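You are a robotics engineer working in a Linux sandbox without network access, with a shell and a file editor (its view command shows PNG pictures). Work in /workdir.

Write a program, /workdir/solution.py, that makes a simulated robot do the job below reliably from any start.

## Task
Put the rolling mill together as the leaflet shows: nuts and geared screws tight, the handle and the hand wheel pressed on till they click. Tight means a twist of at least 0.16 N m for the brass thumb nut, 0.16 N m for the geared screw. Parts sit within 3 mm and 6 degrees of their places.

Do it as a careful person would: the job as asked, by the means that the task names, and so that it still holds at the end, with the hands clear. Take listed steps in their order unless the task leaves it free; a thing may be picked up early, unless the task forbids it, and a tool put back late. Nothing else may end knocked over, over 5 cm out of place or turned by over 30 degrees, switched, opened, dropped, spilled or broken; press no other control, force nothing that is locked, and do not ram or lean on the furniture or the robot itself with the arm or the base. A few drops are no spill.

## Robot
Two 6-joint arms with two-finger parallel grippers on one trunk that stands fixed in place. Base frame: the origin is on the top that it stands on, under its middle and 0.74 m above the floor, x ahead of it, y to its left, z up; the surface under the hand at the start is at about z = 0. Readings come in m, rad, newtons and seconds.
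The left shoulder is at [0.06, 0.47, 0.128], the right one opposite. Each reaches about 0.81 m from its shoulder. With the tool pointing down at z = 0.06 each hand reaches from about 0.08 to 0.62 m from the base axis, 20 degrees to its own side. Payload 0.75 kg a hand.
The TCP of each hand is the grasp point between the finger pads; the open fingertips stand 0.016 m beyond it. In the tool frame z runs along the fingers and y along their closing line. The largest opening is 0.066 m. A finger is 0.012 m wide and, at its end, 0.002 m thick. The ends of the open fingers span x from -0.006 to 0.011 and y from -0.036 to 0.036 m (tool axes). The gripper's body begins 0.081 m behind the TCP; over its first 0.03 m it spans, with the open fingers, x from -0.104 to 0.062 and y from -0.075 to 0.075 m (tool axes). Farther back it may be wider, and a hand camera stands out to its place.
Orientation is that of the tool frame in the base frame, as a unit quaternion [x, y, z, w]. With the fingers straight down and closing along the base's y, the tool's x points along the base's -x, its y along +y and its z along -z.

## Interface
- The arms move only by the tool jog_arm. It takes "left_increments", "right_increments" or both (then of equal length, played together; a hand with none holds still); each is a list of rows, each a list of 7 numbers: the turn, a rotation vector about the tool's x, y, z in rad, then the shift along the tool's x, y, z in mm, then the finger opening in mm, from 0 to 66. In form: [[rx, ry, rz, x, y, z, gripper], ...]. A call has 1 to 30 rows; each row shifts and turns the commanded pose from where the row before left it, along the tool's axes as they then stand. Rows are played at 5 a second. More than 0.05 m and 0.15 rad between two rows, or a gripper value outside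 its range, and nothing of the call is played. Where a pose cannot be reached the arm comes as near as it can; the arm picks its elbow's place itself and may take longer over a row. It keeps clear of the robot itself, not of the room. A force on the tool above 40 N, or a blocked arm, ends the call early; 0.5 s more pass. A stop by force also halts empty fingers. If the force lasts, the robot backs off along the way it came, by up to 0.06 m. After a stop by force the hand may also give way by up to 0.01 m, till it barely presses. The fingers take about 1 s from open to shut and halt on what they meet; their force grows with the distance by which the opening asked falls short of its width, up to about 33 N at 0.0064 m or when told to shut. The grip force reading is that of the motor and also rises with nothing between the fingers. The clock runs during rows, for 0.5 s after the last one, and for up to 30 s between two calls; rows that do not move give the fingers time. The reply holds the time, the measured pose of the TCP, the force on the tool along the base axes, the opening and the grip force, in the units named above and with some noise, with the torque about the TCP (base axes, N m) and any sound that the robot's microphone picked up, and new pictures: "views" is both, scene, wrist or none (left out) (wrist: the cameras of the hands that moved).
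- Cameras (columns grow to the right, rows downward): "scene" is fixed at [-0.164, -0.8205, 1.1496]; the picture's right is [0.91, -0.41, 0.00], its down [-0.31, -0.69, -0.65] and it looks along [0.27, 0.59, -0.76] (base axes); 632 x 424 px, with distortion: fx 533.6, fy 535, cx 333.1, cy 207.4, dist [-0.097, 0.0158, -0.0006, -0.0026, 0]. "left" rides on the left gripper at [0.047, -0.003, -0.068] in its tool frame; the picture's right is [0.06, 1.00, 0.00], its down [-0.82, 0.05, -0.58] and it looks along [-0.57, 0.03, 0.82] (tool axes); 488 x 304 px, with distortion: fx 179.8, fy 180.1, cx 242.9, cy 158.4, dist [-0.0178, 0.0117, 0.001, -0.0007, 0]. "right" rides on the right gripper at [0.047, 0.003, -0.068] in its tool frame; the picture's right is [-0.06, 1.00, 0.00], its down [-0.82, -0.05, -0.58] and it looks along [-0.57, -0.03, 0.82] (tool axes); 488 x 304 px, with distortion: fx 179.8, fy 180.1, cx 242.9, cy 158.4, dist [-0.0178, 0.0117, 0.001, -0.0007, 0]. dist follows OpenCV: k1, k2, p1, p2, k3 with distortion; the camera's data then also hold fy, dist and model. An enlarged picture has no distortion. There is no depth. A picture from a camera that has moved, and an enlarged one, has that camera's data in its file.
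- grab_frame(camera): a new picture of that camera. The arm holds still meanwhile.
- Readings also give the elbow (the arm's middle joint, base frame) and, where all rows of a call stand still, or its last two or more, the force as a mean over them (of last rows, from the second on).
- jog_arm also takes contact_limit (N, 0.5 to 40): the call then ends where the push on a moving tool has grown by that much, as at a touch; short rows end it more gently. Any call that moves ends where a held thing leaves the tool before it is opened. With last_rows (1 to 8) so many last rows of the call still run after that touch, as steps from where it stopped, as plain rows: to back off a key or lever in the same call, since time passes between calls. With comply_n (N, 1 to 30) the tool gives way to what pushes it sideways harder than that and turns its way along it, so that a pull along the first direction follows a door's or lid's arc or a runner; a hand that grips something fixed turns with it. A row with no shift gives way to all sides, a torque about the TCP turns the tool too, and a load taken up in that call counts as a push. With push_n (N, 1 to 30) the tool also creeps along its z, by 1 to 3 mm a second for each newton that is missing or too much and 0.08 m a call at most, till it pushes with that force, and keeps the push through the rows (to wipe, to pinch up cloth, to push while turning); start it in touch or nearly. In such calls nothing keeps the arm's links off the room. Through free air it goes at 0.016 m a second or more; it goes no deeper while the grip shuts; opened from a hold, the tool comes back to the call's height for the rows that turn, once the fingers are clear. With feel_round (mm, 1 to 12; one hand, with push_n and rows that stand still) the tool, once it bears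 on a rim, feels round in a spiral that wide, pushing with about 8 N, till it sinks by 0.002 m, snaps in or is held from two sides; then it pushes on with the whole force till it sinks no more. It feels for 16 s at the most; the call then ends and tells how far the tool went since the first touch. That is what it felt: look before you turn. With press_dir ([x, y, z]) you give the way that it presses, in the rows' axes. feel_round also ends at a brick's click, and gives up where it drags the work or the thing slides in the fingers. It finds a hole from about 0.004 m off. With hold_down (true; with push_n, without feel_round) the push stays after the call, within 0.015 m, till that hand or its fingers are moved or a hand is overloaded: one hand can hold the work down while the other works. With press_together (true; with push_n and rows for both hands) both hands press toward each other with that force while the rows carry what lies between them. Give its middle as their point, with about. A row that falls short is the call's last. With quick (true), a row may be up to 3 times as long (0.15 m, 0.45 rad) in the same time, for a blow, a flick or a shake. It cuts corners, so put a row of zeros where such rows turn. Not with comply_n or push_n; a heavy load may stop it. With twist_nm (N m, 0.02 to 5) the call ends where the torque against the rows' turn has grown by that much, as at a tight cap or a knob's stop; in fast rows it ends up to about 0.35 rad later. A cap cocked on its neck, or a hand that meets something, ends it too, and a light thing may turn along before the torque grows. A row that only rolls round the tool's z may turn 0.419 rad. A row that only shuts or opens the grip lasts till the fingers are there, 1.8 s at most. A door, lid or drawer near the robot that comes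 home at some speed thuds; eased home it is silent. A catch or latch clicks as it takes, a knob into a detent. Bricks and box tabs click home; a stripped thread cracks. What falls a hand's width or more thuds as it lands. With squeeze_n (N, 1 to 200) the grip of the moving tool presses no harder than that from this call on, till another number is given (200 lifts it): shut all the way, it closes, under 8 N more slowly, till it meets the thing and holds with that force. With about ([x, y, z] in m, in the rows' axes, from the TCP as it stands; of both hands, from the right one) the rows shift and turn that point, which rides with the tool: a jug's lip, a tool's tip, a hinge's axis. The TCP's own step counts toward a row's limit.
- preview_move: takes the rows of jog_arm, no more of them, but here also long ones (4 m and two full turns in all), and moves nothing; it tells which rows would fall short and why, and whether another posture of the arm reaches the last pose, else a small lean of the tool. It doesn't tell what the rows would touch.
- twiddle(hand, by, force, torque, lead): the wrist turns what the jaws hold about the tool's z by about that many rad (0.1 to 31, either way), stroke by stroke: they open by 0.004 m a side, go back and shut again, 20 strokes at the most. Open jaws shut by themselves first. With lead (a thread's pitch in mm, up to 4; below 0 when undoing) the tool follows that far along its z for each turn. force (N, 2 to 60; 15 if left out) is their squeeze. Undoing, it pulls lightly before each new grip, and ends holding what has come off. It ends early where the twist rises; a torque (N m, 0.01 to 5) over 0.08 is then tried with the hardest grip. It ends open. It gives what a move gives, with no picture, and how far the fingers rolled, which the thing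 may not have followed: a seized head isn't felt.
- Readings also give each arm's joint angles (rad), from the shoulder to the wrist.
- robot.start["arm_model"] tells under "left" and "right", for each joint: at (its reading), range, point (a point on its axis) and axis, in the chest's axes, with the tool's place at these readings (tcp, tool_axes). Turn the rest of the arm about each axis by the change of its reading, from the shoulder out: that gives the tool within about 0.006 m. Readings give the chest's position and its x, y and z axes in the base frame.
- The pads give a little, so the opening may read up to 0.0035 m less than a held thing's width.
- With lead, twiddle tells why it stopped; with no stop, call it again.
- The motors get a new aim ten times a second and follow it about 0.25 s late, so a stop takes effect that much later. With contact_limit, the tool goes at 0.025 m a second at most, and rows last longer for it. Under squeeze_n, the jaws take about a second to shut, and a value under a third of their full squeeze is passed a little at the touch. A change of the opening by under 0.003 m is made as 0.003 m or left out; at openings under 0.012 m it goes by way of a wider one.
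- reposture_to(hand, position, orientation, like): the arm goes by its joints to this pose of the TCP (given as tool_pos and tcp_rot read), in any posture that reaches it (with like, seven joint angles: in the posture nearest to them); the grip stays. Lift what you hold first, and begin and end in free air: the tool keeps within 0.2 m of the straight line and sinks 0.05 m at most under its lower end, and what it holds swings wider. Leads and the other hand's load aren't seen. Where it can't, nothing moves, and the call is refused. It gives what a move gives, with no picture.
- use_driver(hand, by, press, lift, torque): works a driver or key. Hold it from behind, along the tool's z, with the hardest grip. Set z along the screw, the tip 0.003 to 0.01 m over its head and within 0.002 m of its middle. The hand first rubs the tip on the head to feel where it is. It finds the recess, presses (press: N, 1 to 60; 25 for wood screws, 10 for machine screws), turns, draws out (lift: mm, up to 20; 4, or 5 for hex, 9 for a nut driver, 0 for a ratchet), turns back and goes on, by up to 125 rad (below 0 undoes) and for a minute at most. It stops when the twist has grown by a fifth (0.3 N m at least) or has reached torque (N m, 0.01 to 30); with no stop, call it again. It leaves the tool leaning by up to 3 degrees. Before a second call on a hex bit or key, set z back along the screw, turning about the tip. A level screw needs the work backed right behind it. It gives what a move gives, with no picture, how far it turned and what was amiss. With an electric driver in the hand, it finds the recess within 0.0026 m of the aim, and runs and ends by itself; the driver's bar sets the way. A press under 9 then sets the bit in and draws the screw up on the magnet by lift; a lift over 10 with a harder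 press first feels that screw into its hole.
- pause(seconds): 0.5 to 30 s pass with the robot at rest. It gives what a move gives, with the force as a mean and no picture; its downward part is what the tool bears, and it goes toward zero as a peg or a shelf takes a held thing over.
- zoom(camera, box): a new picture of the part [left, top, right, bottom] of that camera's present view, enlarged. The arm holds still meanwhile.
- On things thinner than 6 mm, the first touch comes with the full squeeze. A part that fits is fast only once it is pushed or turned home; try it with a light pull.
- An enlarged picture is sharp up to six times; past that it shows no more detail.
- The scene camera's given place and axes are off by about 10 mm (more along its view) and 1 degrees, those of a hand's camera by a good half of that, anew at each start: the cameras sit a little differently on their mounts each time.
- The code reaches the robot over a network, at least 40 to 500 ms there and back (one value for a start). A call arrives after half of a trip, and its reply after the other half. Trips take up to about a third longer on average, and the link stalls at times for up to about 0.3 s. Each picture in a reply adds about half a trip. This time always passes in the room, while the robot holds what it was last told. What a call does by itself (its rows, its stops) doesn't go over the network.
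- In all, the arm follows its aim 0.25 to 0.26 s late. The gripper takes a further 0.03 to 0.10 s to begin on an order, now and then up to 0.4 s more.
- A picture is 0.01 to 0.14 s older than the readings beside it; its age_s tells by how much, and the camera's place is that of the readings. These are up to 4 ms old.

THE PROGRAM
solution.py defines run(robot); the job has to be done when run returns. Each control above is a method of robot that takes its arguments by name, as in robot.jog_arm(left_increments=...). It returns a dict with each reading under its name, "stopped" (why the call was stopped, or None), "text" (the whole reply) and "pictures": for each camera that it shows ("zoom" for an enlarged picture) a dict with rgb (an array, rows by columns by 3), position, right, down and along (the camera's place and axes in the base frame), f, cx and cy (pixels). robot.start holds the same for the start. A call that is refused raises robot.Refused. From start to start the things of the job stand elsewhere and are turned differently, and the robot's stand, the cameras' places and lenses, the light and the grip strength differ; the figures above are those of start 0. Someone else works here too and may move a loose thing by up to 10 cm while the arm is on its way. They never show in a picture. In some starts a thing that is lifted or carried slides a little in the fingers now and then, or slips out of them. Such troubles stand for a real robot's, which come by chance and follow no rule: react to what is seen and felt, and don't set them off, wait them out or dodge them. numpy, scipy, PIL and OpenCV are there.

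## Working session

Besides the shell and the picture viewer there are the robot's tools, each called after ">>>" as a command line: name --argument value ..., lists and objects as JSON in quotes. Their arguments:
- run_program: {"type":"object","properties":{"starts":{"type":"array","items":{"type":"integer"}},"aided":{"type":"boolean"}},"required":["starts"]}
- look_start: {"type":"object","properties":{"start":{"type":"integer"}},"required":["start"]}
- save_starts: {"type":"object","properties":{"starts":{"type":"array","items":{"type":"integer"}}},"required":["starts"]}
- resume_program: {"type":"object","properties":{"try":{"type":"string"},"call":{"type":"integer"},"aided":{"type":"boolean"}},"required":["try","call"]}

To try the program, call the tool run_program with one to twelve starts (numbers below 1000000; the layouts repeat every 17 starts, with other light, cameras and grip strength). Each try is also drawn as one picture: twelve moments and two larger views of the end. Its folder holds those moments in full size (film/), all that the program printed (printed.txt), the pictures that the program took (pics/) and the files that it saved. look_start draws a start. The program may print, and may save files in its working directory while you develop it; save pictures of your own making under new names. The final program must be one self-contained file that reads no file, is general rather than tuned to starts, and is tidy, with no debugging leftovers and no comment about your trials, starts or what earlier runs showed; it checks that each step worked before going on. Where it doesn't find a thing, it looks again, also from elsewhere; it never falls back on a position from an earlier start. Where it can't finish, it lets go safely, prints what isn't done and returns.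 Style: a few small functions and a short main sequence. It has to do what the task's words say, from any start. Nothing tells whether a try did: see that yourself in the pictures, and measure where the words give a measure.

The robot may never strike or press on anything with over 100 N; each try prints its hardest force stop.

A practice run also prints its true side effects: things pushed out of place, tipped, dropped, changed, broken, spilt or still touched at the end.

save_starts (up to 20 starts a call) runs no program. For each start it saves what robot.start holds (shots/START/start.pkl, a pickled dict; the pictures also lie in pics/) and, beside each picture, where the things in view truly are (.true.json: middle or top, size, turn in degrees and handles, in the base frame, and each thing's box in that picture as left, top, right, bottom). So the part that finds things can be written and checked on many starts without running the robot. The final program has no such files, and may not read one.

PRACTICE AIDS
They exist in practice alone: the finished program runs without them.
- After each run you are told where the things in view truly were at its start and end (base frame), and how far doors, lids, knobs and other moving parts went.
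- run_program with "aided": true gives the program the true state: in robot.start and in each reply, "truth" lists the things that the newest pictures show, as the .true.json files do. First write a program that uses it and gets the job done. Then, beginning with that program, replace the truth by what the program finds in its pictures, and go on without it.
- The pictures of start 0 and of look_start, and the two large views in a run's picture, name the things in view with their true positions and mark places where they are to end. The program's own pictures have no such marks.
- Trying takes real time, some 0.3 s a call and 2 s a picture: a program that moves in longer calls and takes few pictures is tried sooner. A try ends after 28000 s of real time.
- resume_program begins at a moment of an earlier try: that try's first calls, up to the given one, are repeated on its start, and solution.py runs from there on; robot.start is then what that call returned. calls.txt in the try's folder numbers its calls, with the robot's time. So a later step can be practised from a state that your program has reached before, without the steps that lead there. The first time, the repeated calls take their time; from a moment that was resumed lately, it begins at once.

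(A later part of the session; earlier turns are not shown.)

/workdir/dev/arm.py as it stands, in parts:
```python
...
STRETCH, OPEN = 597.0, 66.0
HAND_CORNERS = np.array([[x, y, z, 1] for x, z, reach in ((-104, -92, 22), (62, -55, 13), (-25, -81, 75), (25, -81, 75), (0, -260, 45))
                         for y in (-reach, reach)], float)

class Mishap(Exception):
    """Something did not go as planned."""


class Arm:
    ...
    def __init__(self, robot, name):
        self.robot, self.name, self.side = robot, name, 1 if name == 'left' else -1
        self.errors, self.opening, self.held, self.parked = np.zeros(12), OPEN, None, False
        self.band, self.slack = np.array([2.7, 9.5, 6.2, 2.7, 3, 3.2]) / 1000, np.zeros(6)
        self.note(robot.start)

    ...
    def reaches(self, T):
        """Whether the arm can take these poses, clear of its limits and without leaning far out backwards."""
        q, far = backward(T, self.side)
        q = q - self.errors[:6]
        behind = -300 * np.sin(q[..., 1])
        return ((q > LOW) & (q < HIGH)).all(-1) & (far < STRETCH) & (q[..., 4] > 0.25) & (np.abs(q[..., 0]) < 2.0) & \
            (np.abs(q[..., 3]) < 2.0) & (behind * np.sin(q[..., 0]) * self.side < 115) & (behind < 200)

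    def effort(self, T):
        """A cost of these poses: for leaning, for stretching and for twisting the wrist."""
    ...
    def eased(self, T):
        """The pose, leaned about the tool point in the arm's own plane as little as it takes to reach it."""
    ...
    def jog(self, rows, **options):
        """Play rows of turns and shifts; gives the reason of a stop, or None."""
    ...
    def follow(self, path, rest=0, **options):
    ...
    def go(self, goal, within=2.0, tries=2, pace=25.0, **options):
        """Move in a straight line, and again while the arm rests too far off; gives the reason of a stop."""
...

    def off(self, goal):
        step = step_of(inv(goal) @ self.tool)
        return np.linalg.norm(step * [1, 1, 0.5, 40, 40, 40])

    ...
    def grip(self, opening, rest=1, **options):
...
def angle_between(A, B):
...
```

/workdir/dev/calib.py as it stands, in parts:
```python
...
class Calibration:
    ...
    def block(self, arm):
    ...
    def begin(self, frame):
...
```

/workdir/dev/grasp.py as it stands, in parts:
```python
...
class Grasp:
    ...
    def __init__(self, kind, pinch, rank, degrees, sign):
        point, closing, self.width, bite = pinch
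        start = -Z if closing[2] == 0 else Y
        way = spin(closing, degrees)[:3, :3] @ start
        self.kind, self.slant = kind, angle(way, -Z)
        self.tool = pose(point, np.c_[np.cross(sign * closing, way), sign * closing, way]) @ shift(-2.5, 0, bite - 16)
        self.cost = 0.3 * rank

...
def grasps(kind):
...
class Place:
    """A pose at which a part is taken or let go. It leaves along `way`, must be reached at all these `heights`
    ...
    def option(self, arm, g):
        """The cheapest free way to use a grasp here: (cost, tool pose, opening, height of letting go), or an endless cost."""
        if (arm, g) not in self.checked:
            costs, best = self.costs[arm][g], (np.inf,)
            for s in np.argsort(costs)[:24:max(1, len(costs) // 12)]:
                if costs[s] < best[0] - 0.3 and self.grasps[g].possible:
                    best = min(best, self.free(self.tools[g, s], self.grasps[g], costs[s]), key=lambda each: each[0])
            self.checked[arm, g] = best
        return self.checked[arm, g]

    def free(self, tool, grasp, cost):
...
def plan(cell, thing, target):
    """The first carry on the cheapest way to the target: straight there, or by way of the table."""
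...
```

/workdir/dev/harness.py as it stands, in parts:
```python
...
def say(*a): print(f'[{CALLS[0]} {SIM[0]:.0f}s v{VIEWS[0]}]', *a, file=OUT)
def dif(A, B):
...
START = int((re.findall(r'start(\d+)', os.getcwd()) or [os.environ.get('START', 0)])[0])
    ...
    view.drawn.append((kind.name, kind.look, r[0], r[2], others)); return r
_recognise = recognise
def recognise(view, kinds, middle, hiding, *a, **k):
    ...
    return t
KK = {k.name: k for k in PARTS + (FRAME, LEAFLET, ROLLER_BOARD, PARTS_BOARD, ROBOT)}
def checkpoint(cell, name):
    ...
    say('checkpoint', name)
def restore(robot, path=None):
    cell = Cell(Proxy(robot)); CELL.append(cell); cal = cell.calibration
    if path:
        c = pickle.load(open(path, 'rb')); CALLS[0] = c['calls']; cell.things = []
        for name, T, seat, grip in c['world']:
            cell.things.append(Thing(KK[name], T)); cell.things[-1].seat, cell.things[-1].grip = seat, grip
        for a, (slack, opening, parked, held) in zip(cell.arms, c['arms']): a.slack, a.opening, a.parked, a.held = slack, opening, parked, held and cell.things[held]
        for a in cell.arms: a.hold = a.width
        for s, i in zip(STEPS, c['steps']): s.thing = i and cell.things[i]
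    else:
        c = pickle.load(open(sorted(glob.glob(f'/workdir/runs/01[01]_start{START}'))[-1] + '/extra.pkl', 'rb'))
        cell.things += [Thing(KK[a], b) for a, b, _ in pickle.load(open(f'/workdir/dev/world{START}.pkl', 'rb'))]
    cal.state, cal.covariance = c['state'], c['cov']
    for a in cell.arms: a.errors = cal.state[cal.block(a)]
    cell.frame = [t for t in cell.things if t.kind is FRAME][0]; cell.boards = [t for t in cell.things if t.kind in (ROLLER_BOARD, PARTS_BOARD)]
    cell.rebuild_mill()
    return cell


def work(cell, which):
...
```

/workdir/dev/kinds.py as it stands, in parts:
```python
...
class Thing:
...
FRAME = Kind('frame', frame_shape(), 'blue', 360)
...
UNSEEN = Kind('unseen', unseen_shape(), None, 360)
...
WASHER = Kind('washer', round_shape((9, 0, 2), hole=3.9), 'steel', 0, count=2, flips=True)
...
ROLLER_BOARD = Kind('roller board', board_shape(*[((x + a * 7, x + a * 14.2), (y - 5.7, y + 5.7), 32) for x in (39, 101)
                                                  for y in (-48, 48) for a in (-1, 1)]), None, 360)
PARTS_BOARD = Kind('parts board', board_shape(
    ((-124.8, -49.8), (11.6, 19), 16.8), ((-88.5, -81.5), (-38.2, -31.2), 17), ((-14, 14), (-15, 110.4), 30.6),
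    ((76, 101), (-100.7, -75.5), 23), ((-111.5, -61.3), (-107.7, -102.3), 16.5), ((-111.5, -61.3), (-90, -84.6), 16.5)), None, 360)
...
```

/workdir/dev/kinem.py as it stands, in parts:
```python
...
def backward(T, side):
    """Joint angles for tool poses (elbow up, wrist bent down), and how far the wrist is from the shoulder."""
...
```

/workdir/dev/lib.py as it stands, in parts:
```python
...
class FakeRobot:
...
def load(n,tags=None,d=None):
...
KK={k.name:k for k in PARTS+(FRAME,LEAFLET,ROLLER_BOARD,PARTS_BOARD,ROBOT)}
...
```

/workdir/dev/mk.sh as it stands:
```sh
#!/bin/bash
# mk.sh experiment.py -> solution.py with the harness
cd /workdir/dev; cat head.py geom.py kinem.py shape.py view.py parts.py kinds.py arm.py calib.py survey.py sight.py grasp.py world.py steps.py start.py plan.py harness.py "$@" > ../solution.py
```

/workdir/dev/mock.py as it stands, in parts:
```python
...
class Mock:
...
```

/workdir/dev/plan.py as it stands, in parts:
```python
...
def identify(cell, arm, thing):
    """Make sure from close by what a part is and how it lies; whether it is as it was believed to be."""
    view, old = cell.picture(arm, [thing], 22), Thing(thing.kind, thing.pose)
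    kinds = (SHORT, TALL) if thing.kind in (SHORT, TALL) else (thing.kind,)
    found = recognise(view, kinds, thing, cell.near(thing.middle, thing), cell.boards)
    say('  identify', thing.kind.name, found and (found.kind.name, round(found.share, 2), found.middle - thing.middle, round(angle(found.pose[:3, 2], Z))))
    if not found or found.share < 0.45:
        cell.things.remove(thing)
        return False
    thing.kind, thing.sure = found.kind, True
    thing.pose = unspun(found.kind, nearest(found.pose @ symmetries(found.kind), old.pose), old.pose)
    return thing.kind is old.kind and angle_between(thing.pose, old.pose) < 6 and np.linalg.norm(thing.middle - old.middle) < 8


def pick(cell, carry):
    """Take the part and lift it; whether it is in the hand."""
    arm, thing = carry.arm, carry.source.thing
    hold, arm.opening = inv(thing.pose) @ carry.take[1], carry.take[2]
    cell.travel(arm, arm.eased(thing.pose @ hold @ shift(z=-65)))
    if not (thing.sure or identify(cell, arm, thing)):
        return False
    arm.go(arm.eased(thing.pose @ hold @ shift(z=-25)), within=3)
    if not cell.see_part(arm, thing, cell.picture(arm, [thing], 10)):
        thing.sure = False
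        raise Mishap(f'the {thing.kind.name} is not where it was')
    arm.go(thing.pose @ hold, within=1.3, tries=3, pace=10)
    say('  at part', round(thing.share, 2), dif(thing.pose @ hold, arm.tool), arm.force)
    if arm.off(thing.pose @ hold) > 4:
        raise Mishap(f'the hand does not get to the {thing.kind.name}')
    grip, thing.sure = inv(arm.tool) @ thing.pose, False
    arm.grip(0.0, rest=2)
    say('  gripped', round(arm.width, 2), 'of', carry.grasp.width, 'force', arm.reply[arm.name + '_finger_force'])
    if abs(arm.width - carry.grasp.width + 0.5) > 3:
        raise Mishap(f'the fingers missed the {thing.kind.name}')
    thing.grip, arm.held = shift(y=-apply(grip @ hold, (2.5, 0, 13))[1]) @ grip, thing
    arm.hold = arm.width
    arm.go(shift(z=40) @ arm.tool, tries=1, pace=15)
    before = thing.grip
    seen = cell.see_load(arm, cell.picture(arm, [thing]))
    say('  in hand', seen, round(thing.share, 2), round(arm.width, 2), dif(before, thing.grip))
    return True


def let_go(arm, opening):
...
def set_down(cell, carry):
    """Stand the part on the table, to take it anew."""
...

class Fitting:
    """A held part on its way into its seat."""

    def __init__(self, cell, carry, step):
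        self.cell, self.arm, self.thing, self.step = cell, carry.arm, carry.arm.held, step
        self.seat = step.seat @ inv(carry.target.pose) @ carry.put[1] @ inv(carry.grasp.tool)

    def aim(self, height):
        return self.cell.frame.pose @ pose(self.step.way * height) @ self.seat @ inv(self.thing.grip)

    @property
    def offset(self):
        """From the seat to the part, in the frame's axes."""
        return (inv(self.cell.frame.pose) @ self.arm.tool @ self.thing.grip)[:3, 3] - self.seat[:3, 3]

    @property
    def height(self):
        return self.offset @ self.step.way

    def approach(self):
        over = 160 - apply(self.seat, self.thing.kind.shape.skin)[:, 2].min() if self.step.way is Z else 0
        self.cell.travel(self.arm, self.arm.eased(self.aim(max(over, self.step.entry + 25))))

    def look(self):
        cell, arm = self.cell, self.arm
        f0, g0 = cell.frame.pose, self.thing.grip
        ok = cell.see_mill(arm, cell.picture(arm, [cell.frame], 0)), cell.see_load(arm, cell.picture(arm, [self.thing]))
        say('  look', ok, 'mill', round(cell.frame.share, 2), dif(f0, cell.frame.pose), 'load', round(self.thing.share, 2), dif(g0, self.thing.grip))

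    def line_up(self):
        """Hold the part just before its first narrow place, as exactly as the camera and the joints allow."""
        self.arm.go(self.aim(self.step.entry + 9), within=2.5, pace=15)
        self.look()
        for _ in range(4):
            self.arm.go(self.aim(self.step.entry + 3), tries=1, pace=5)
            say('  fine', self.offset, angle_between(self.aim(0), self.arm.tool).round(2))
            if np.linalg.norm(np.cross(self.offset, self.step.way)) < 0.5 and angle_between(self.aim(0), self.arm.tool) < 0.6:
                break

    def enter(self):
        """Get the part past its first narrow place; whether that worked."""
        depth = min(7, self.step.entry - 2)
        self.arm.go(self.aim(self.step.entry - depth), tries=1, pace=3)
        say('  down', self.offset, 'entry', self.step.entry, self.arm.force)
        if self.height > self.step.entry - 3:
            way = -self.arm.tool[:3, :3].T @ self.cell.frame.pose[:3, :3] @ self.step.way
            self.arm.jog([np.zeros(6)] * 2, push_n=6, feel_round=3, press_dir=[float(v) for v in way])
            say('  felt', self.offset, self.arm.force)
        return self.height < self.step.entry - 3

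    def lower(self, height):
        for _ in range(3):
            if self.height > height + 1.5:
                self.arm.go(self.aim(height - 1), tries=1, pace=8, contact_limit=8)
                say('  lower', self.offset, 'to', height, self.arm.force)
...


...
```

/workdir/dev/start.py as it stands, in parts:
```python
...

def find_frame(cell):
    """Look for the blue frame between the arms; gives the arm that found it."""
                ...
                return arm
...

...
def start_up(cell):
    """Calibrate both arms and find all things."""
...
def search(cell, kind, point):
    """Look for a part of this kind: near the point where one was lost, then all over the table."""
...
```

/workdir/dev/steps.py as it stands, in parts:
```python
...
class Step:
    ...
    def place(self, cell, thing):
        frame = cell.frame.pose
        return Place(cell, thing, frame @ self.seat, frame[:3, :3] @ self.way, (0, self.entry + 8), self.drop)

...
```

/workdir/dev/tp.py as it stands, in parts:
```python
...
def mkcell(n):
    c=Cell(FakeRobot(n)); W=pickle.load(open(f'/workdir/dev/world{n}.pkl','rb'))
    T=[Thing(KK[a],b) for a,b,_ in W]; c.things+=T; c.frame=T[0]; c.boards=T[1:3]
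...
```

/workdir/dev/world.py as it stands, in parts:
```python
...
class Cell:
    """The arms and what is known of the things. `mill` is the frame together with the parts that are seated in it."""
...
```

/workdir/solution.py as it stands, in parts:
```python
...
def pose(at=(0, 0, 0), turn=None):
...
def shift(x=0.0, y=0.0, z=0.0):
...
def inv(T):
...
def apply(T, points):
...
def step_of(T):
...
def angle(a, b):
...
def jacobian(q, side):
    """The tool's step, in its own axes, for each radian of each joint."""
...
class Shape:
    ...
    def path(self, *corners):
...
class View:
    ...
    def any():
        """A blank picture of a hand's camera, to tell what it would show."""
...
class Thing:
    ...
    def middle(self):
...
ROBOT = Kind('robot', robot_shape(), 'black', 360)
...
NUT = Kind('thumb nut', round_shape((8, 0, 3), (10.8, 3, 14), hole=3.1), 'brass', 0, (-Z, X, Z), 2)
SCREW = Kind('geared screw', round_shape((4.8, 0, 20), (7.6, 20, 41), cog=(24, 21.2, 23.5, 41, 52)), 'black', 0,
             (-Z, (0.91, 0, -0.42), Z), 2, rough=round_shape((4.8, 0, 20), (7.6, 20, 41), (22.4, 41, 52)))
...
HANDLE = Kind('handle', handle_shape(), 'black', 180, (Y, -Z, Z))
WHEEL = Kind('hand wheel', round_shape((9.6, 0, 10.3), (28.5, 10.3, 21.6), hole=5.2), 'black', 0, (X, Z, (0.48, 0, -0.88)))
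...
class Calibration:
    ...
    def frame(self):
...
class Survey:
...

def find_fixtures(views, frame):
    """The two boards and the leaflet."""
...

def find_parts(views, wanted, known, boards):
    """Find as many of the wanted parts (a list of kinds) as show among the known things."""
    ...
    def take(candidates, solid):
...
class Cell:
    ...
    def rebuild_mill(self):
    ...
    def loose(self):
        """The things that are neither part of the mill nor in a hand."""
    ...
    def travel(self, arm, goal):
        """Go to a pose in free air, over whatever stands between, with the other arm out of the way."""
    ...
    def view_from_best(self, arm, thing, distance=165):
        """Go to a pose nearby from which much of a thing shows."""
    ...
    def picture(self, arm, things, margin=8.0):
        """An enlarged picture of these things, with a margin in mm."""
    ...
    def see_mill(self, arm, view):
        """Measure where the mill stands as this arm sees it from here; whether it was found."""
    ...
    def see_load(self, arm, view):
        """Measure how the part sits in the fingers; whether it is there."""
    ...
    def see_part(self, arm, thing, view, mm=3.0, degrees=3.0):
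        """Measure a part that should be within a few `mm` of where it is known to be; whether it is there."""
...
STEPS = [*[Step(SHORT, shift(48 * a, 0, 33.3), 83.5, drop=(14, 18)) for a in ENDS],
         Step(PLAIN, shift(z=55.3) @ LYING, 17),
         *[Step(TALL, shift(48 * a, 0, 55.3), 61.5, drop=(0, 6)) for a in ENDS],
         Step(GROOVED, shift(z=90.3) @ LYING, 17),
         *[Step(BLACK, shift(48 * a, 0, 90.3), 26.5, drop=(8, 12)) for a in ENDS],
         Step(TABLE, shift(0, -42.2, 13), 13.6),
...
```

```bash
cd /workdir/dev; python3 - <<'E'
s=open('arm.py').read()
s=s.replace('''    def off(self, goal):''','''    def trim(self, point, goal, way):
        """Bring a point of the hand onto the line through the goal along `way`, by the wrist alone: it has the least friction."""
        tool = self.tool
        J = jacobian(self.q + self.errors[:6], self.side)[:, 3:]
        across = np.eye(3) - np.outer(way, way)
        A = np.vstack([across @ tool[:3, :3] @ (J[:3] + np.cross(J[3:].T, point).T), 50 * way @ tool[:3, :3] @ J[3:]])
        turn = tool[:3, :3] @ step_of(inv(tool) @ goal)[3:]
        dq = np.linalg.solve(A.T @ A + 20 * np.eye(3), A.T @ np.r_[across @ (apply(goal, point) - apply(tool, point)), 50 * turn @ way])
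        return self.follow([self.q + np.r_[0, 0, 0, dq] * share for share in (0.5, 1)], rest=1)

    def off(self, goal):''')
s=s.replace('''class Mishap(Exception):
    """Something did not go as planned."""
''','''class Mishap(Exception):
    """Something did not go as planned."""
''')
open('arm.py','w').write(s)

s=open('grasp.py').read()
s=s.replace("@ shift(-2.5, 0, bite - 16)","@ shift(-1.2 if kind in (NUT, SCREW) else -2.5, 0, bite - 16)")
open('grasp.py','w').write(s)

s=open('steps.py').read()
s=s.replace("(0, self.entry + 8), self.drop)","(0, self.entry + 8), self.drop, 1 if self.kind is NUT else 180)")
open('steps.py','w').write(s)

s=open('plan.py').read()
a=s.index('class Fitting'); 
s=s[:a]+'''class Fitting:
    """A held part on its way into its seat."""

    def __init__(self, cell, carry, step):
        self.cell, self.arm, self.thing, self.step = cell, carry.arm, carry.arm.held, step
        self.seat = step.seat @ inv(carry.target.pose) @ carry.put[1] @ inv(carry.grasp.tool)

    @property
    def way(self):
        return self.cell.frame.pose[:3, :3] @ self.step.way

    def aim(self, height):
        return pose(self.way * height) @ self.cell.frame.pose @ self.seat @ inv(self.thing.grip)

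    @property
    def offset(self):
        """From the seat to the part, in the frame's axes."""
        return (inv(self.cell.frame.pose) @ self.arm.tool @ self.thing.grip)[:3, 3] - self.seat[:3, 3]

    @property
    def height(self):
        return self.offset @ self.step.way

    @property
    def aside(self):
        return np.linalg.norm(np.cross(self.offset, self.step.way))

    def approach(self):
        over = 160 - apply(self.seat, self.thing.kind.shape.skin)[:, 2].min() if self.step.way is Z else 0
        self.cell.travel(self.arm, self.arm.eased(self.aim(max(over, self.step.entry + 25))))

    def look(self):
        cell, arm = self.cell, self.arm
        f0, g0 = cell.frame.pose, self.thing.grip
        ok = cell.see_mill(arm, cell.picture(arm, [cell.frame], 0)), cell.see_load(arm, cell.picture(arm, [self.thing]))
        say('  look', ok, 'mill', round(cell.frame.share, 2), dif(f0, cell.frame.pose), 'load', round(self.thing.share, 2), dif(g0, self.thing.grip), self.offset)

    def line_up(self):
        """Hold the part just before its first narrow place, as exactly as the camera and the joints allow."""
        self.arm.go(self.aim(self.step.entry + 11), within=3, pace=15)
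        self.look()
        for _ in range(3):
            self.arm.go(self.aim(min(self.height - 2, self.step.entry + 3) if self.aside < 2.5 else self.height), tries=1, pace=3)
            say('  near', self.offset, angle_between(self.aim(0), self.arm.tool).round(2))
            if self.aside < 2 and self.height < self.step.entry + 5.5:
                break
        for _ in range(2):
            if self.aside > 0.35:
                self.arm.trim(self.thing.grip[:3, 3], self.aim(0), self.way)
                say('  trim', self.offset, angle_between(self.aim(0), self.arm.tool).round(2))

    def advance(self, height, **options):
        """Move along the way to this height, with the hand turned as it is."""
        return self.arm.go(pose(self.aim(height)[:3, 3] - self.aim(0)[:3, 3] - self.cell.frame.pose[:3, :3] @ self.offset) @ self.arm.tool, tries=1, **options)

    def push(self, force, rows=2, **options):
        self.arm.jog([np.zeros(6)] * rows, push_n=force, press_dir=[float(v) for v in -self.way @ self.arm.tool[:3, :3]], **options)

    def enter(self, height):
        """Get the part past its first narrow place; whether that worked."""
        self.advance(self.step.entry - 7, pace=3)
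        say('  down', self.offset, 'entry', self.step.entry, self.arm.force)
        if self.height > self.step.entry - 3.5:
            self.push(6, feel_round=3)
            say('  felt', self.offset, self.arm.force)
        return self.height < self.step.entry - 3.5

    def lower(self, height):
        for _ in range(2):
            if self.height > height + 1.5:
                self.arm.go(self.aim(height - 1.5), tries=1, pace=7, contact_limit=18)
                say('  lower', self.offset, 'to', height, self.arm.force)
        return self.height < height + 3


def insert(cell, carry, step):
    fitting, arm = Fitting(cell, carry, step), carry.arm
    fitting.approach()
    for _ in range(4):
        fitting.line_up()
        if step.kind in (NUT, SCREW, HANDLE, WHEEL):
            return SPECIAL(cell, fitting, carry)
        if fitting.enter(carry.put[3]) and fitting.lower(carry.put[3]):
            break
        fitting.advance(step.entry + 8, pace=8)
    else:
        raise Mishap(f'the {step.kind.name} does not go in')
    let_go(arm, carry.put[2])
    fitting.thing.pose = cell.frame.pose @ fitting.seat
    arm.go(arm.eased(pose(fitting.way * (step.entry + 8 - carry.put[3])) @ arm.tool), tries=1, pace=15)
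    return fitting.seat


def confirm(cell, arm, thing, seat):
    """Look whether a part sits in its seat; if so, it is part of the mill from now on."""
    cell.view_from_best(arm, thing)
    cell.see_mill(arm, cell.picture(arm, [cell.frame], 0))
    thing.pose = cell.frame.pose @ seat
    seen = cell.see_part(arm, thing, cell.picture(arm, [thing], 12), 2)
    say('  confirm', seen, round(thing.share, 2), (inv(cell.frame.pose) @ thing.pose)[:3, 3] - seat[:3, 3], angle_between(cell.frame.pose @ seat, thing.pose).round(1))
    thing.seat = seat
    cell.rebuild_mill()
    return seen


def recover(cell, arm, thing):
    """After a mishap with a part: get the hand free. Gives the point near which the part is to be looked for."""
    if arm.held and arm.width > arm.hold - 4:
        raise RuntimeError('still held')
    if arm.held:
        thing.pose, arm.held = arm.tool @ thing.grip, None
    arm.grip(min(arm.hold + 16, OPEN))
    arm.go(arm.eased(shift(z=60) @ arm.tool), tries=1)
    if thing in cell.things:
        cell.things.remove(thing)
    return thing.middle


def install(cell, step):
    lost = None
    for _ in range(8):
        if lost is not None or not any(thing.kind is step.kind for thing in cell.loose()):
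            search(cell, step.kind, lost)
        things, lost = [thing for thing in cell.loose() if thing.kind is step.kind], None
        if not things:
            say('none known'); return False
        thing = min(things, key=lambda each: (not each.sure, np.linalg.norm(each.middle - apply(cell.frame.pose, step.seat[:3, 3]))))
        target = step.place(cell, thing)
        carry = plan(cell, thing, target)
        if not carry:
            say('no plan'); return False
        say('PLAN', thing.kind.name, thing.middle.round(), carry.arm.name, round(carry.cost, 1), 'w', carry.grasp.width, 'tilt', round(angle(carry.take[1][:3, 2], -Z)), round(angle(carry.put[1][:3, 2], -Z)), 'drop', carry.put[3], 'direct' if carry.target is target else carry.target.pose[:3, 3])
        try:
            if not pick(cell, carry):
                continue
            if carry.target is not target:
                set_down(cell, carry)
            elif confirm(cell, carry.arm, thing, insert(cell, carry, step)):
                step.thing = thing
                return True
            else:
                return False
        except Mishap as mishap:
            say('MISHAP', mishap, carry.arm.tool[:3, 3].round())
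            lost = recover(cell, carry.arm, thing)
    return False


'''
s=s.replace('''        cell.things.remove(thing)
        return False
    thing.kind''','''        raise Mishap(f'the {thing.kind.name} is not there')
    thing.kind''')
s=s.replace("hold, arm.opening = inv(thing.pose) @ carry.take[1], carry.take[2]","hold, arm.opening, arm.hold = inv(thing.pose) @ carry.take[1], carry.take[2], carry.grasp.width")
open('plan.py','w').write(s)

s=open('harness.py').read()
a=s.index('    else:\n        c = pickle.load(open(sorted'); b=s.index("    cal.state, cal.covariance = c")
s=s[:a]+'''    else:
        start_up(cell); checkpoint(cell, 'start'); return cell
'''+s[b:]
s=s.replace("PARTS_BOARD, ROBOT)}","PARTS_BOARD, ROBOT, UNSEEN)}")
s=s.replace("def restore(robot, path=None):","def restore(robot, path=None):\n    path = path and sorted(glob.glob(f'/workdir/runs/{path[0]}_start{START}/cp_{path[1]}.pkl'))[-1]")
open('harness.py','w').write(s)
E
cat > x1.py <<'E'
def SPECIAL(cell, fitting, carry):
    checkpoint(cell, 'special'); raise RuntimeError('special')
def run(robot):
    work(restore(robot), range(20))
E
./mk.sh x1.py; cat > dry.py <<'E'
"""dry.py START [words]: mock run from the saved survey world (no startup)."""
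import sys,os,pickle,glob,numpy as np
os.makedirs('/tmp/dry',exist_ok=True); os.chdir('/tmp/dry'); n=os.environ['START']=sys.argv[1]
sys.path.insert(0,'/workdir/dev'); from mock import Mock
G={}; exec(compile(open('/workdir/solution.py').read().replace('np.array([2.7, 9.5, 6.2, 2.7, 3, 3.2]) / 1000','np.zeros(6)'),'solution.py','exec'),G)
_t=G['_track']; G['_track']=lambda v,k,seen,*a:(lambda r:(seen,r[1],0.8))(_t(v,k,seen,*a))
def rec(view,kinds,b,*a,**k):
    t=G['Thing'](b.kind,b.pose); t.share=.8; return t
G['_recognise']=rec
_p=G['pick']
def pick(cell,carry): M.width=carry.grasp.width; return _p(cell,carry)
G['pick']=pick
W=[G['Thing'](G['KK'][a],b) for a,b,_ in pickle.load(open(f'/workdir/dev/world{n}.pkl','rb'))]
def find_frame(cell): cell.calibration.begin(W[0].pose); return cell.arms[0]
G['find_frame']=find_frame; G['find_fixtures']=lambda *a:W[1:4]; _fp=G['find_parts']
G['find_parts']=lambda *a:W[4:]
M=Mock(G,int(n))
try: G['run'](M)
finally: print('\n'.join(l[:200] for l in open('out.txt').read().split('\n') if any(w in l for w in sys.argv[2:] or ['PLAN','FAIL','MISHAP','no plan'])))
E
time python3 dry.py 0 PLAN FAIL MISHAP 'no plan' check 2>&1 | tail -40
```

```text
[58 0s v26] checkpoint start
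[58 0s v26] PLAN short bearing [148. 169.  11.] left 0.6 w 29.2 tilt 7 8 drop 14.0 direct
[79 0s v33] checkpoint 0
[79 0s v33] PLAN short bearing [184. 520.  11.] left 0.7 w 44 tilt 0 0 drop 0.0 [110.  60.   0.]
[96 0s v37] PLAN short bearing [110.  60.  11.] left 0.4 w 29.2 tilt 8 8 drop 14.0 direct
[117 0s v44] checkpoint 1
[117 0s v44] PLAN plain roller [380. 306.  32.] left 0.4 w 32 tilt 8 8 drop 0.0 direct
[137 0s v51] checkpoint 2
[137 0s v51] PLAN tall bearing [405. 108.  17.] left 0.8 w 29.2 tilt 0 0 drop 0.0 direct
[157 0s v58] checkpoint 3
[157 0s v58] PLAN tall bearing [423. -38.  17.] left 1.0 w 44 tilt 15 15 drop 0.0 [110.   0.   0.]
[173 0s v62] PLAN tall bearing [110.   0.  18.] left 0.6 w 29.2 tilt 0 0 drop 0.0 direct
[196 0s v69] checkpoint 4
[196 0s v69] PLAN grooved roller [442. 319.  32.] left 0.0 w 32 tilt 0 0 drop 0.0 direct
[216 0s v76] checkpoint 5
[216 0s v76] PLAN pressure block [140. 228.   9.] left 1.2 w 29.2 tilt 0 0 drop 9.333333333333334 direct
[236 0s v83] checkpoint 6
[236 0s v83] PLAN pressure block [519. 305.   9.] left 1.1 w 29.2 tilt 0 0 drop 9.333333333333334 direct
[256 0s v90] checkpoint 7
[256 0s v90] PLAN feed table [ 372. -426.   33.] right 0.1 w 53.6 tilt 7 8 drop 0.0 [110. -45.   0.]
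[273 0s v94] PLAN feed table [110. -45.  33.] left 0.9 w 53.6 tilt 15 15 drop 0.0 direct
[297 0s v101] checkpoint 8
[297 0s v101] PLAN gear guard [273. 414.  57.] left 0.3 w 44 tilt 0 0 drop 0.0 direct
[317 0s v108] checkpoint 9
[317 0s v108] PLAN bridge [ 431. -156.   29.] right 2.8 w 16.1 tilt 30 30 drop 0.0 direct
[348 0s v115] checkpoint 10
[348 0s v115] no plan
[348 0s v115] FAILED 11
real	0m29.183s
user	0m36.121s
sys	0m0.435s
```

```bash
cd /workdir/dev; cat >> lib.py <<'E'
def cell_from(path,n=0):
    c=pickle.load(open(path,'rb')); cell=Cell(FakeRobot(n)); cell.things=[]; cal=cell.calibration
    for name,T,seat,grip in c['world']:
        cell.things.append(Thing(KK[name],T)); cell.things[-1].seat,cell.things[-1].grip=seat,grip
    cal.state,cal.covariance=c['state'],c['cov']
    for a in cell.arms: a.errors=cal.state[cal.block(a)]
    cell.frame=[t for t in cell.things if t.kind is FRAME][0]; cell.boards=[t for t in cell.things if t.kind in (ROLLER_BOARD,PARTS_BOARD)]
    cell.rebuild_mill(); return cell
def say(*a): print(*a)
def dif(A, B):
    s = step_of(inv(A) @ B); return np.r_[s[:3], np.degrees(s[3:])].round(1)
E
python3 - <<'E'
from lib import *
c=cell_from('/tmp/dry/cp_10.pkl')
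for th in [t for t in c.loose() if t.kind is WASHER]:
    print(th.pose.round(2))
    src=Place(c,th,th.pose); tg=STEPS[11].place(c,th)
    for arm in c.arms:
        print(arm.name,[(round(g.slant),round(src.option(arm,k)[0],1),round(tg.option(arm,k)[0],1)) for k,g in enumerate(src.grasps) if g.slant<70])
E
```

```text
[[   1.     -0.     -0.    279.5 ]
 [   0.      1.      0.   -196.11]
 [   0.     -0.      1.     16.59]
 [   0.      0.      0.      1.  ]]
left [(68, inf, np.float64(6.2)), (60, inf, np.float64(5.4)), (53, inf, np.float64(4.5)), (45, np.float64(3.3), np.float64(3.2)), (38, inf, np.float64(2.6)), (30, inf, np.float64(2.2)), (23, inf, np.float64(1.7)), (15, inf, np.float64(1.4)), (8, inf, np.float64(1.2)), (0, inf, np.float64(1.0)), (8, inf, np.float64(1.1)), (15, inf, np.float64(1.3)), (23, inf, np.float64(1.6)), (30, inf, np.float64(2.0)), (38, inf, np.float64(2.5)), (45, inf, np.float64(3.1)), (53, inf, np.float64(3.7)), (60, inf, np.float64(4.5)), (68, inf, np.float64(5.3))]
right [(68, inf, inf), (60, inf, inf), (53, np.float64(4.9), inf), (45, inf, inf), (38, inf, inf), (30, np.float64(1.7), inf), (23, np.float64(1.3), inf), (15, np.float64(0.9), inf), (8, np.float64(0.6), inf), (0, np.float64(0.3), inf), (8, np.float64(0.5), inf), (15, inf, inf), (23, inf, inf), (30, np.float64(1.5), inf), (38, inf, inf), (45, np.float64(2.5), inf), (53, inf, inf), (60, inf, inf), (68, inf, inf)]
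[[   1.     -0.     -0.    237.66]
 [   0.      1.      0.   -195.76]
 [   0.     -0.      1.     16.71]
 [   0.      0.      0.      1.  ]]
left [(68, inf, np.float64(6.2)), (60, inf, np.float64(5.4)), (53, inf, np.float64(4.5)), (45, inf, np.float64(3.2)), (38, inf, np.float64(2.6)), (30, inf, np.float64(2.2)), (23, inf, np.float64(1.7)), (15, inf, np.float64(1.4)), (8, inf, np.float64(1.2)), (0, inf, np.float64(1.0)), (8, inf, np.float64(1.1)), (15, inf, np.float64(1.3)), (23, inf, np.float64(1.6)), (30, inf, np.float64(2.0)), (38, inf, np.float64(2.5)), (45, inf, np.float64(3.1)), (53, inf, np.float64(3.7)), (60, inf, np.float64(4.5)), (68, inf, np.float64(5.3))]
right [(68, inf, inf), (60, inf, inf), (53, inf, inf), (45, np.float64(3.6), inf), (38, np.float64(2.9), inf), (30, np.float64(2.3), inf), (23, np.float64(1.6), inf), (15, np.float64(1.1), inf), (8, np.float64(0.7), inf), (0, np.float64(0.4), inf), (8, np.float64(0.5), inf), (15, np.float64(0.7), inf), (23, np.float64(1.0), inf), (30, np.float64(1.4), inf), (38, np.float64(2.1), inf), (45, np.float64(2.5), inf), (53, inf, inf), (60, inf, inf), (68, inf, inf)]
```

```bash
cd /workdir/dev; python3 - <<'E'
from lib import *
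c=cell_from('/tmp/dry/cp_10.pkl')
th=[t for t in c.loose() if t.kind is WASHER][0]
tg=STEPS[11].place(c,th); arm=c.arms[1]
for k,g in enumerate(tg.grasps):
    if 20<g.slant<50: print(round(g.slant),np.sort(tg.costs[arm][k])[:3])
T=tg.tools[28,:36]; q,far=backward(T,-1); print(tg.pose[:3,3]); print(np.c_[q,far].round(2)[::3])
E
```

```text
45 [1.72 1.73 1.79]
38 [inf inf inf]
30 [inf inf inf]
23 [inf inf inf]
23 [inf inf inf]
30 [inf inf inf]
38 [inf inf inf]
45 [2.66 3.26 3.34]
[256.45  98.95 128.  ]
[[  1.42   1.07   0.2   -0.54   1.8   -1.79 612.55]
 [  1.38   0.66   0.96  -0.44   1.23  -2.11 562.35]
 [  1.3    0.52   1.2   -0.2    0.93  -2.73 530.94]
 [  1.18   0.52   1.2    0.19   0.92   2.75 530.47]
 [  1.09   0.66   0.97   0.44   1.21   2.13 561.12]
 [  1.06   1.07   0.2    0.54   1.79   1.8  611.01]
 [  1.07   1.09   0.2    0.53   2.02   1.35 664.18]
 [  1.12   1.11   0.2    0.4    2.22   0.86 707.18]
 [  1.2    1.12   0.2    0.16   2.33   0.31 731.06]
 [  1.28   1.12   0.2   -0.15   2.33  -0.29 731.41]
 [  1.35   1.11   0.2   -0.4    2.22  -0.85 708.16]
 [  1.4    1.09   0.2   -0.53   2.03  -1.33 665.6 ]]
```

```bash
cd /workdir/dev; python3 - <<'E'
from lib import *
c=cell_from('/tmp/dry/cp_10.pkl')
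th=[t for t in c.loose() if t.kind is WASHER][0]
tg=STEPS[11].place(c,th); arm=c.arms[1]; print(arm.errors)
T=tg.tools[28,:36]; print(arm.effort(T)[:14], arm.effort(shift(z=26)@T)[:14]); print(tg.grasps[28].slant, tg.grasps[28].possible, T[6].round(2))
print((T[:, 2, :] @ HAND_CORNERS.T).min(-1)[:14], tg.costs[arm][28][:14], tg.heights, tg.way)
E
```

```text
[0. 0. 0. 0. 0. 0. 0. 0. 0. 0. 0. 0.]
[inf inf inf inf inf inf inf inf inf inf inf inf inf inf] [inf inf inf inf inf inf inf inf inf inf inf inf inf inf]
30.000000000198483 True [[  0.49   0.82   0.28 251.41]
 [  0.71  -0.57   0.41  91.61]
 [  0.5   -0.    -0.87 139.44]
 [  0.     0.     0.     1.  ]]
[167.12 167.12 167.12 167.12 167.12 167.12 167.12 167.12 167.12 167.12 167.12 167.12 167.12 167.12] [inf inf inf inf inf inf inf inf inf inf inf inf inf inf] (0, 26) [-0.  0.  1.]
```

```bash
cd /workdir/dev; python3 - <<'E'
s=open('arm.py').read()
s=s.replace("(behind * np.sin(q[..., 0]) * self.side < 115)","(behind * np.sin(q[..., 0]) < 115)")
open('arm.py','w').write(s)
s=open('grasp.py').read()
s=s.replace("for s in np.argsort(costs)[:24:max(1, len(costs) // 12)]:","for s in np.argsort(costs)[:24]:")
open('grasp.py','w').write(s)
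E
./mk.sh x1.py; (W=2.5 timeout 550 python3 tp.py 0 7 9 13 > /tmp/tp.txt &) ; time python3 dry.py 0 PLAN FAIL MISHAP 'no plan' 2>&1 | tail -12; sleep 10; cat /tmp/tp.txt
```

```text
  File "solution.py", line 1842, in work
    if not install(cell, STEPS[k]): say('FAILED', k); break
           ~~~~~~~^^^^^^^^^^^^^^^^
  File "solution.py", line 1753, in install
    elif confirm(cell, carry.arm, thing, insert(cell, carry, step)):
                                         ~~~~~~^^^^^^^^^^^^^^^^^^^
  File "solution.py", line 1697, in insert
    return SPECIAL(cell, fitting, carry)
  File "solution.py", line 1851, in SPECIAL
    checkpoint(cell, 'special'); raise RuntimeError('special')
                                 ^^^^^^^^^^^^^^^^^^^^^^^^^^^^^
RuntimeError: special
real	0m38.794s
user	0m41.482s
sys	0m0.431s
```

```bash
cd /workdir/dev; cat /tmp/tp.txt; grep PLAN /tmp/dry/out.txt | tail -9 | cut -c1-150
```

```text
start 0 [278.63  49.07]
  washer          [ 280. -196.   18.] | r c2.9 w18 tilt 22/23 open 34/34 drop 7 2.4s
  handle          [175.  -0.   9.] | l c10.7 w17 tilt 8/97 open 33/33 drop 3 4.1s
  total 17
start 7 [304.72  39.09]
  washer          [ 278. -216.   18.] | r c2.7 w18 tilt 22/23 open 34/34 drop 7 2.0s
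  handle          [ 182. -169.   14.] | r c6.2 w17 tilt 13/75 open 33/33 drop 3 0.6s
  total 15
start 9 [313.82  46.76]
  tall bearing    [423.  -1.  17.] | l c2.9 w29 tilt 7/8 open 45/45 drop 0 0.5s
  washer          [ 279. -215.   18.] | r c2.9 w18 tilt 22/23 open 34/34 drop 7 1.6s
  thumb nut       [468. -50.   7.] NONE 0.2s
  handle          [ 377. -380.    8.] | r c9.7 w12 tilt 0/90 open 28/28 drop 3 1.5s
  total 12
start 13 [309.89  36.43]
  washer          [ 240. -216.   18.] | r c2.8 w18 tilt 23/23 open 34/34 drop 7 1.3s
  handle          [ 168. -219.    9.] | r c7.0 w17 tilt 15/75 open 33/33 drop 3 0.3s
  total 5
[179 0s v65] PLAN grooved roller [442. 319.  32.] left 0.0 w 32 tilt 0 0 drop 0.0 direct
[200 0s v72] PLAN pressure block [140. 228.   9.] left 1.2 w 29.2 tilt 0 0 drop 9.333333333333334 direct
[221 0s v79] PLAN pressure block [519. 305.   9.] left 1.1 w 29.2 tilt 0 0 drop 9.333333333333334 direct
[242 0s v86] PLAN feed table [ 372. -426.   33.] right 0.9 w 53.6 tilt 7 8 drop 0.0 direct
[263 0s v93] PLAN gear guard [273. 414.  57.] left 0.3 w 44 tilt 0 0 drop 0.0 direct
[284 0s v100] PLAN bridge [ 431. -156.   29.] right 0.7 w 16.1 tilt 15 15 drop 0.0 direct
[311 0s v107] PLAN washer [ 238. -196.   18.] right 2.8 w 18 tilt 23 23 drop 7.0 direct
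[340 0s v114] PLAN washer [ 280. -196.   18.] right 1.6 w 18 tilt 0 0 drop 3.0 direct
[362 0s v121] PLAN thumb nut [395.  19.   7.] left 0.7 w 21.6 tilt 0 0 drop 10.0 direct
```

>>> run_program --starts '[0,4,7,9]'

```text
start 0: the program crashed; ended at 807 s after 338 calls; force stops 1, the hardest at 41 N; side effects: mill table is still touched; mill frame is still touched; picture: runs/017_start0/film.png
truly, at the start (base frame, m): mill frame middle [0.279, 0.048, 0.073], turned -95.0 degrees; short bronze bearing middle [0.15, 0.169, 0.011], turned 75.0 degrees; tall bronze bearing middle [0.424, -0.039, 0.018], turned -80.0 degrees; black pressure block middle [0.142, 0.228, 0.009], turned -108.0 degrees; short bronze bearing middle [0.188, 0.521, 0.011], turned 25.0 degrees; tall bronze bearing middle [0.406, 0.106, 0.018], turned 41.0 degrees; black pressure block middle [0.522, 0.302, 0.009], turned 99.0 degrees; plain roller middle [0.383, 0.304, 0.032], turned -180.0 degrees; grooved roller middle [0.445, 0.317, 0.032], turned -180.0 degrees; gear guard middle [0.276, 0.413, 0.058], turned -90.0 degrees; feed table middle [0.374, -0.431, 0.033], turned -95.0 degrees; red bridge middle [0.432, -0.157, 0.03], turned -90.0 degrees; mill washer middle [0.281, -0.197, 0.018], turned -90.0 degrees; mill washer middle [0.239, -0.197, 0.018], turned -90.0 degrees; brass gear middle [0.142, -0.237, 0.015], turned 160.0 degrees; brass thumb nut middle [0.276, -0.239, 0.016], turned -83.0 degrees
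truly, at the end (base frame, m): mill frame middle [0.278, 0.047, 0.073], turned -94.0 degrees; tall bronze bearing middle [0.275, 0.0, 0.074], turned -94.0 degrees; black pressure block middle [0.281, 0.096, 0.1], turned -94.0 degrees; short bronze bearing middle [0.274, 0.0, 0.045], turned 86.0 degrees; tall bronze bearing middle [0.281, 0.095, 0.074], turned -94.0 degrees; black pressure block middle [0.275, 0.0, 0.1], turned -94.0 degrees; plain roller middle [0.278, 0.041, 0.057], turned 176.0 degrees; grooved roller middle [0.279, 0.054, 0.09], turned 176.0 degrees; gear guard middle [0.273, 0.414, 0.058], turned -90.0 degrees; feed table middle [0.234, 0.057, 0.078], turned -100.0 degrees; red bridge middle [0.432, -0.157, 0.03], turned -90.0 degrees; mill washer middle [0.281, -0.197, 0.018], turned -90.0 degrees; mill washer middle [0.239, -0.197, 0.018], turned -90.0 degrees; brass gear middle [0.142, -0.237, 0.015], turned 160.0 degrees; brass thumb nut middle [0.276, -0.239, 0.016], turned -83.0 degrees; geared screw middle [0.403, -0.269, 0.035], turned 8.0 degrees
Traceback (most recent call last):
  File "solution.py", line 1753, in install
    elif confirm(cell, carry.arm, thing, insert(cell, carry, step)):
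                                         ~~~~~~^^^^^^^^^^^^^^^^^^^
  File "solution.py", line 1702, in insert
    raise Mishap(f'the {step.kind.name} does not go in')
<run_path>.Mishap: the feed table does not go in

During handling of the above exception, another exception occurred:

Traceback (most recent call last):
  File "solution.py", line 1853, in run
    work(restore(robot), range(20))
    ~~~~^^^^^^^^^^^^^^^^^^^^^^^^^^^
  File "solution.py", line 1842, in work
    if not install(cell, STEPS[k]): say('FAILED', k); break
           ~~~~~~~^^^^^^^^^^^^^^^^
  File "solution.py", line 1760, in install
    lost = recover(cell, carry.arm, thing)
  File "solution.py", line 1724, in recover
    raise RuntimeError('still held')
RuntimeError: still held

start 4: the program crashed; ended at 318 s after 139 calls; force stops 0; side effects: mill low1 is still touched; picture: runs/017_start4/film.png
truly, at the start (base frame, m): mill frame middle [0.318, -0.011, 0.073], turned -87.0 degrees; short bronze bearing middle [0.189, 0.006, 0.011], turned 175.0 degrees; tall bronze bearing middle [0.523, 0.285, 0.018], turned -22.0 degrees; black pressure block middle [0.461, 0.074, 0.009], turned -126.0 degrees; short bronze bearing middle [0.438, -0.02, 0.011], turned -103.0 degrees; tall bronze bearing middle [0.106, 0.028, 0.018], turned 87.0 degrees; black pressure block middle [0.202, 0.48, 0.009], turned 161.0 degrees; plain roller middle [0.383, 0.254, 0.032], turned -180.0 degrees; grooved roller middle [0.445, 0.267, 0.032], turned -180.0 degrees; gear guard middle [0.276, 0.363, 0.058], turned -90.0 degrees; feed table middle [0.577, -0.306, 0.033], turned 28.0 degrees; red bridge middle [0.429, -0.225, 0.03], turned -90.0 degrees; brass gear middle [0.119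, -0.233, 0.015], turned 7.0 degrees; brass thumb nut middle [0.426, -0.099, 0.007], turned 145.0 degrees; geared screw middle [0.246, -0.458, 0.026], turned 105.0 degrees; brass thumb nut middle [0.406, -0.499, 0.007], turned -135.0 degrees
truly, at the end (base frame, m): mill frame middle [0.318, -0.011, 0.073], turned -87.0 degrees; short bronze bearing middle [0.316, 0.037, 0.045], turned -87.0 degrees; tall bronze bearing middle [0.523, 0.285, 0.018], turned -22.0 degrees; black pressure block middle [0.461, 0.074, 0.009], turned -126.0 degrees; short bronze bearing middle [0.322, -0.058, 0.126], turned 94.0 degrees; tall bronze bearing middle [0.106, 0.028, 0.018], turned 87.0 degrees; black pressure block middle [0.202, 0.48, 0.009], turned 161.0 degrees; plain roller middle [0.383, 0.254, 0.032], turned -180.0 degrees; grooved roller middle [0.445, 0.267, 0.032], turned -180.0 degrees; gear guard middle [0.276, 0.363, 0.058], turned -90.0 degrees; feed table middle [0.577, -0.306, 0.033], turned 28.0 degrees; red bridge middle [0.429, -0.225, 0.03], turned -90.0 degrees; mill washer middle [0.278, -0.265, 0.018], turned -90.0 degrees; mill washer middle [0.236, -0.265, 0.018], turned -90.0 degrees; brass gear middle [0.119, -0.233, 0.015], turned 7.0 degrees; brass thumb nut middle [0.426, -0.099, 0.007], turned 145.0 degrees
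Traceback (most recent call last):
  File "solution.py", line 1753, in install
    elif confirm(cell, carry.arm, thing, insert(cell, carry, step)):
                                         ~~~~~~^^^^^^^^^^^^^^^^^^^
  File "solution.py", line 1702, in insert
    raise Mishap(f'the {step.kind.name} does not go in')
<run_path>.Mishap: the short bearing does not go in

During handling of the above exception, another exception occurred:

Traceback (most recent call last):
  File "solution.py", line 1853, in run
    work(restore(robot), range(20))
    ~~~~^^^^^^^^^^^^^^^^^^^^^^^^^^^
  File "solution.py", line 1842, in work
    if not install(cell, STEPS[k]): say('FAILED', k); break
           ~~~~~~~^^^^^^^^^^^^^^^^
  File "solution.py", line 1760, in install
    lost = recover(cell, carry.arm, thing)
  File "solution.py", line 1724, in recover
    raise RuntimeError('still held')
RuntimeError: still held

start 7: the program crashed; ended at 697 s after 334 calls; force stops 2, the hardest at 41 N; side effects: mill table is still touched; mill frame is still touched; picture: runs/017_start7/film.png
truly, at the start (base frame, m): mill frame middle [0.304, 0.04, 0.073], turned -90.0 degrees; short bronze bearing middle [0.519, 0.322, 0.011], turned 150.0 degrees; tall bronze bearing middle [0.168, -0.023, 0.018], turned 37.0 degrees; black pressure block middle [0.221, 0.317, 0.018], turned -5.0 degrees; short bronze bearing middle [0.109, 0.132, 0.011], turned -130.0 degrees; tall bronze bearing middle [0.452, 0.104, 0.018], turned 3.0 degrees; black pressure block middle [0.283, 0.532, 0.009], turned -10.0 degrees; plain roller middle [0.381, 0.29, 0.032], turned 180.0 degrees; grooved roller middle [0.443, 0.303, 0.032], turned 180.0 degrees; gear guard middle [0.274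, 0.4, 0.058], turned -90.0 degrees; feed table middle [0.412, -0.44, 0.033], turned -172.0 degrees; red bridge middle [0.429, -0.175, 0.03], turned -90.0 degrees; mill washer middle [0.278, -0.215, 0.018], turned -90.0 degrees; mill washer middle [0.236, -0.215, 0.018], turned -90.0 degrees; brass gear middle [0.253, -0.403, 0.015], turned 86.0 degrees; brass thumb nut middle [0.093, -0.225, 0.007], turned -140.0 degrees
truly, at the end (base frame, m): mill frame middle [0.304, 0.04, 0.073], turned -90.0 degrees; tall bronze bearing middle [0.305, -0.008, 0.074], turned 90.0 degrees; black pressure block middle [0.305, 0.089, 0.1], turned 90.0 degrees; tall bronze bearing middle [0.304, 0.089, 0.074], turned 90.0 degrees; black pressure block middle [0.304, -0.008, 0.1], turned 89.0 degrees; plain roller middle [0.304, 0.033, 0.057], turned -180.0 degrees; grooved roller middle [0.304, 0.046, 0.09], turned -180.0 degrees; gear guard middle [0.273, 0.4, 0.058], turned -90.0 degrees; feed table middle [0.256, 0.042, 0.071], turned -86.0 degrees; red bridge middle [0.429, -0.175, 0.03], turned -90.0 degrees; mill washer middle [0.278, -0.215, 0.018], turned -90.0 degrees; mill washer middle [0.236, -0.215, 0.018], turned -90.0 degrees; brass thumb nut middle [0.093, -0.225, 0.007], turned -140.0 degrees; geared screw middle [0.486, -0.321, 0.026], turned 85.0 degrees; brass thumb nut middle [0.102, -0.017, 0.007], turned 84.0 degrees; geared screw middle [0.344, -0.222, 0.038], turned 90.0 degrees
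Traceback (most recent call last):
  File "solution.py", line 1753, in install
    elif confirm(cell, carry.arm, thing, insert(cell, carry, step)):
                                         ~~~~~~^^^^^^^^^^^^^^^^^^^
  File "solution.py", line 1702, in insert
    raise Mishap(f'the {step.kind.name} does not go in')
<run_path>.Mishap: the feed table does not go in

During handling of the above exception, another exception occurred:

Traceback (most recent call last):
  File "solution.py", line 1853, in run
    work(restore(robot), range(20))
    ~~~~^^^^^^^^^^^^^^^^^^^^^^^^^^^
  File "solution.py", line 1842, in work
    if not install(cell, STEPS[k]): say('FAILED', k); break
           ~~~~~~~^^^^^^^^^^^^^^^^
  File "solution.py", line 1760, in install
    lost = recover(cell, carry.arm, thing)
  File "solution.py", line 1724, in recover
    raise RuntimeError('still held')
RuntimeError: still held

start 9: the program crashed; ended at 324 s after 141 calls; force stops 0; side effects: mill low1 is still touched; picture: runs/017_start9/film.png
truly, at the start (base frame, m): mill frame middle [0.311, 0.046, 0.073], turned -90.0 degrees; short bronze bearing middle [0.193, -0.018, 0.011], turned 145.0 degrees; tall bronze bearing middle [0.425, 0.429, 0.027], turned 73.0 degrees; black pressure block middle [0.412, 0.075, 0.009], turned 130.0 degrees; short bronze bearing middle [0.205, 0.125, 0.011], turned 173.0 degrees; tall bronze bearing middle [0.422, 0.0, 0.018], turned 84.0 degrees; black pressure block middle [0.277, 0.529, 0.009], turned -3.0 degrees; plain roller middle [0.383, 0.304, 0.032], turned -180.0 degrees; grooved roller middle [0.445, 0.317, 0.032], turned -180.0 degrees; gear guard middle [0.276, 0.413, 0.058], turned -90.0 degrees; feed table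 middle [0.575, -0.252, 0.033], turned -31.0 degrees; red bridge middle [0.429, -0.175, 0.03], turned -90.0 degrees; mill washer middle [0.278, -0.215, 0.018], turned -90.0 degrees; mill washer middle [0.236, -0.215, 0.018], turned -90.0 degrees; brass gear middle [0.521, -0.325, 0.015], turned 177.0 degrees; brass thumb nut middle [0.412, -0.054, 0.007], turned -43.0 degrees
truly, at the end (base frame, m): mill frame middle [0.311, 0.046, 0.073], turned -90.0 degrees; short bronze bearing middle [0.193, -0.018, 0.011], turned 145.0 degrees; tall bronze bearing middle [0.425, 0.429, 0.027], turned 73.0 degrees; black pressure block middle [0.412, 0.075, 0.009], turned 130.0 degrees; short bronze bearing middle [0.311, 0.095, 0.122], turned -90.0 degrees; tall bronze bearing middle [0.422, 0.0, 0.018], turned 84.0 degrees; black pressure block middle [0.277, 0.529, 0.009], turned -3.0 degrees; plain roller middle [0.383, 0.304, 0.032], turned -180.0 degrees; grooved roller middle [0.445, 0.317, 0.032], turned -180.0 degrees; gear guard middle [0.276, 0.413, 0.058], turned -90.0 degrees; feed table middle [0.575, -0.252, 0.033], turned -31.0 degrees; red bridge middle [0.429, -0.175, 0.03], turned -90.0 degrees; mill washer middle [0.278, -0.215, 0.018], turned -90.0 degrees; mill washer middle [0.236, -0.215, 0.018], turned -90.0 degrees; brass gear middle [0.521, -0.325, 0.015], turned 177.0 degrees; brass thumb nut middle [0.412, -0.054, 0.007], turned -43.0 degrees
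Traceback (most recent call last):
  File "solution.py", line 1753, in install
    elif confirm(cell, carry.arm, thing, insert(cell, carry, step)):
                                         ~~~~~~^^^^^^^^^^^^^^^^^^^
  File "solution.py", line 1702, in insert
    raise Mishap(f'the {step.kind.name} does not go in')
<run_path>.Mishap: the short bearing does not go in

During handling of the above exception, another exception occurred:

Traceback (most recent call last):
  File "solution.py", line 1853, in run
    work(restore(robot), range(20))
    ~~~~^^^^^^^^^^^^^^^^^^^^^^^^^^^
  File "solution.py", line 1842, in work
    if not install(cell, STEPS[k]): say('FAILED', k); break
           ~~~~~~~^^^^^^^^^^^^^^^^
  File "solution.py", line 1760, in install
    lost = recover(cell, carry.arm, thing)
  File "solution.py", line 1724, in recover
    raise RuntimeError('still held')
RuntimeError: still held
```

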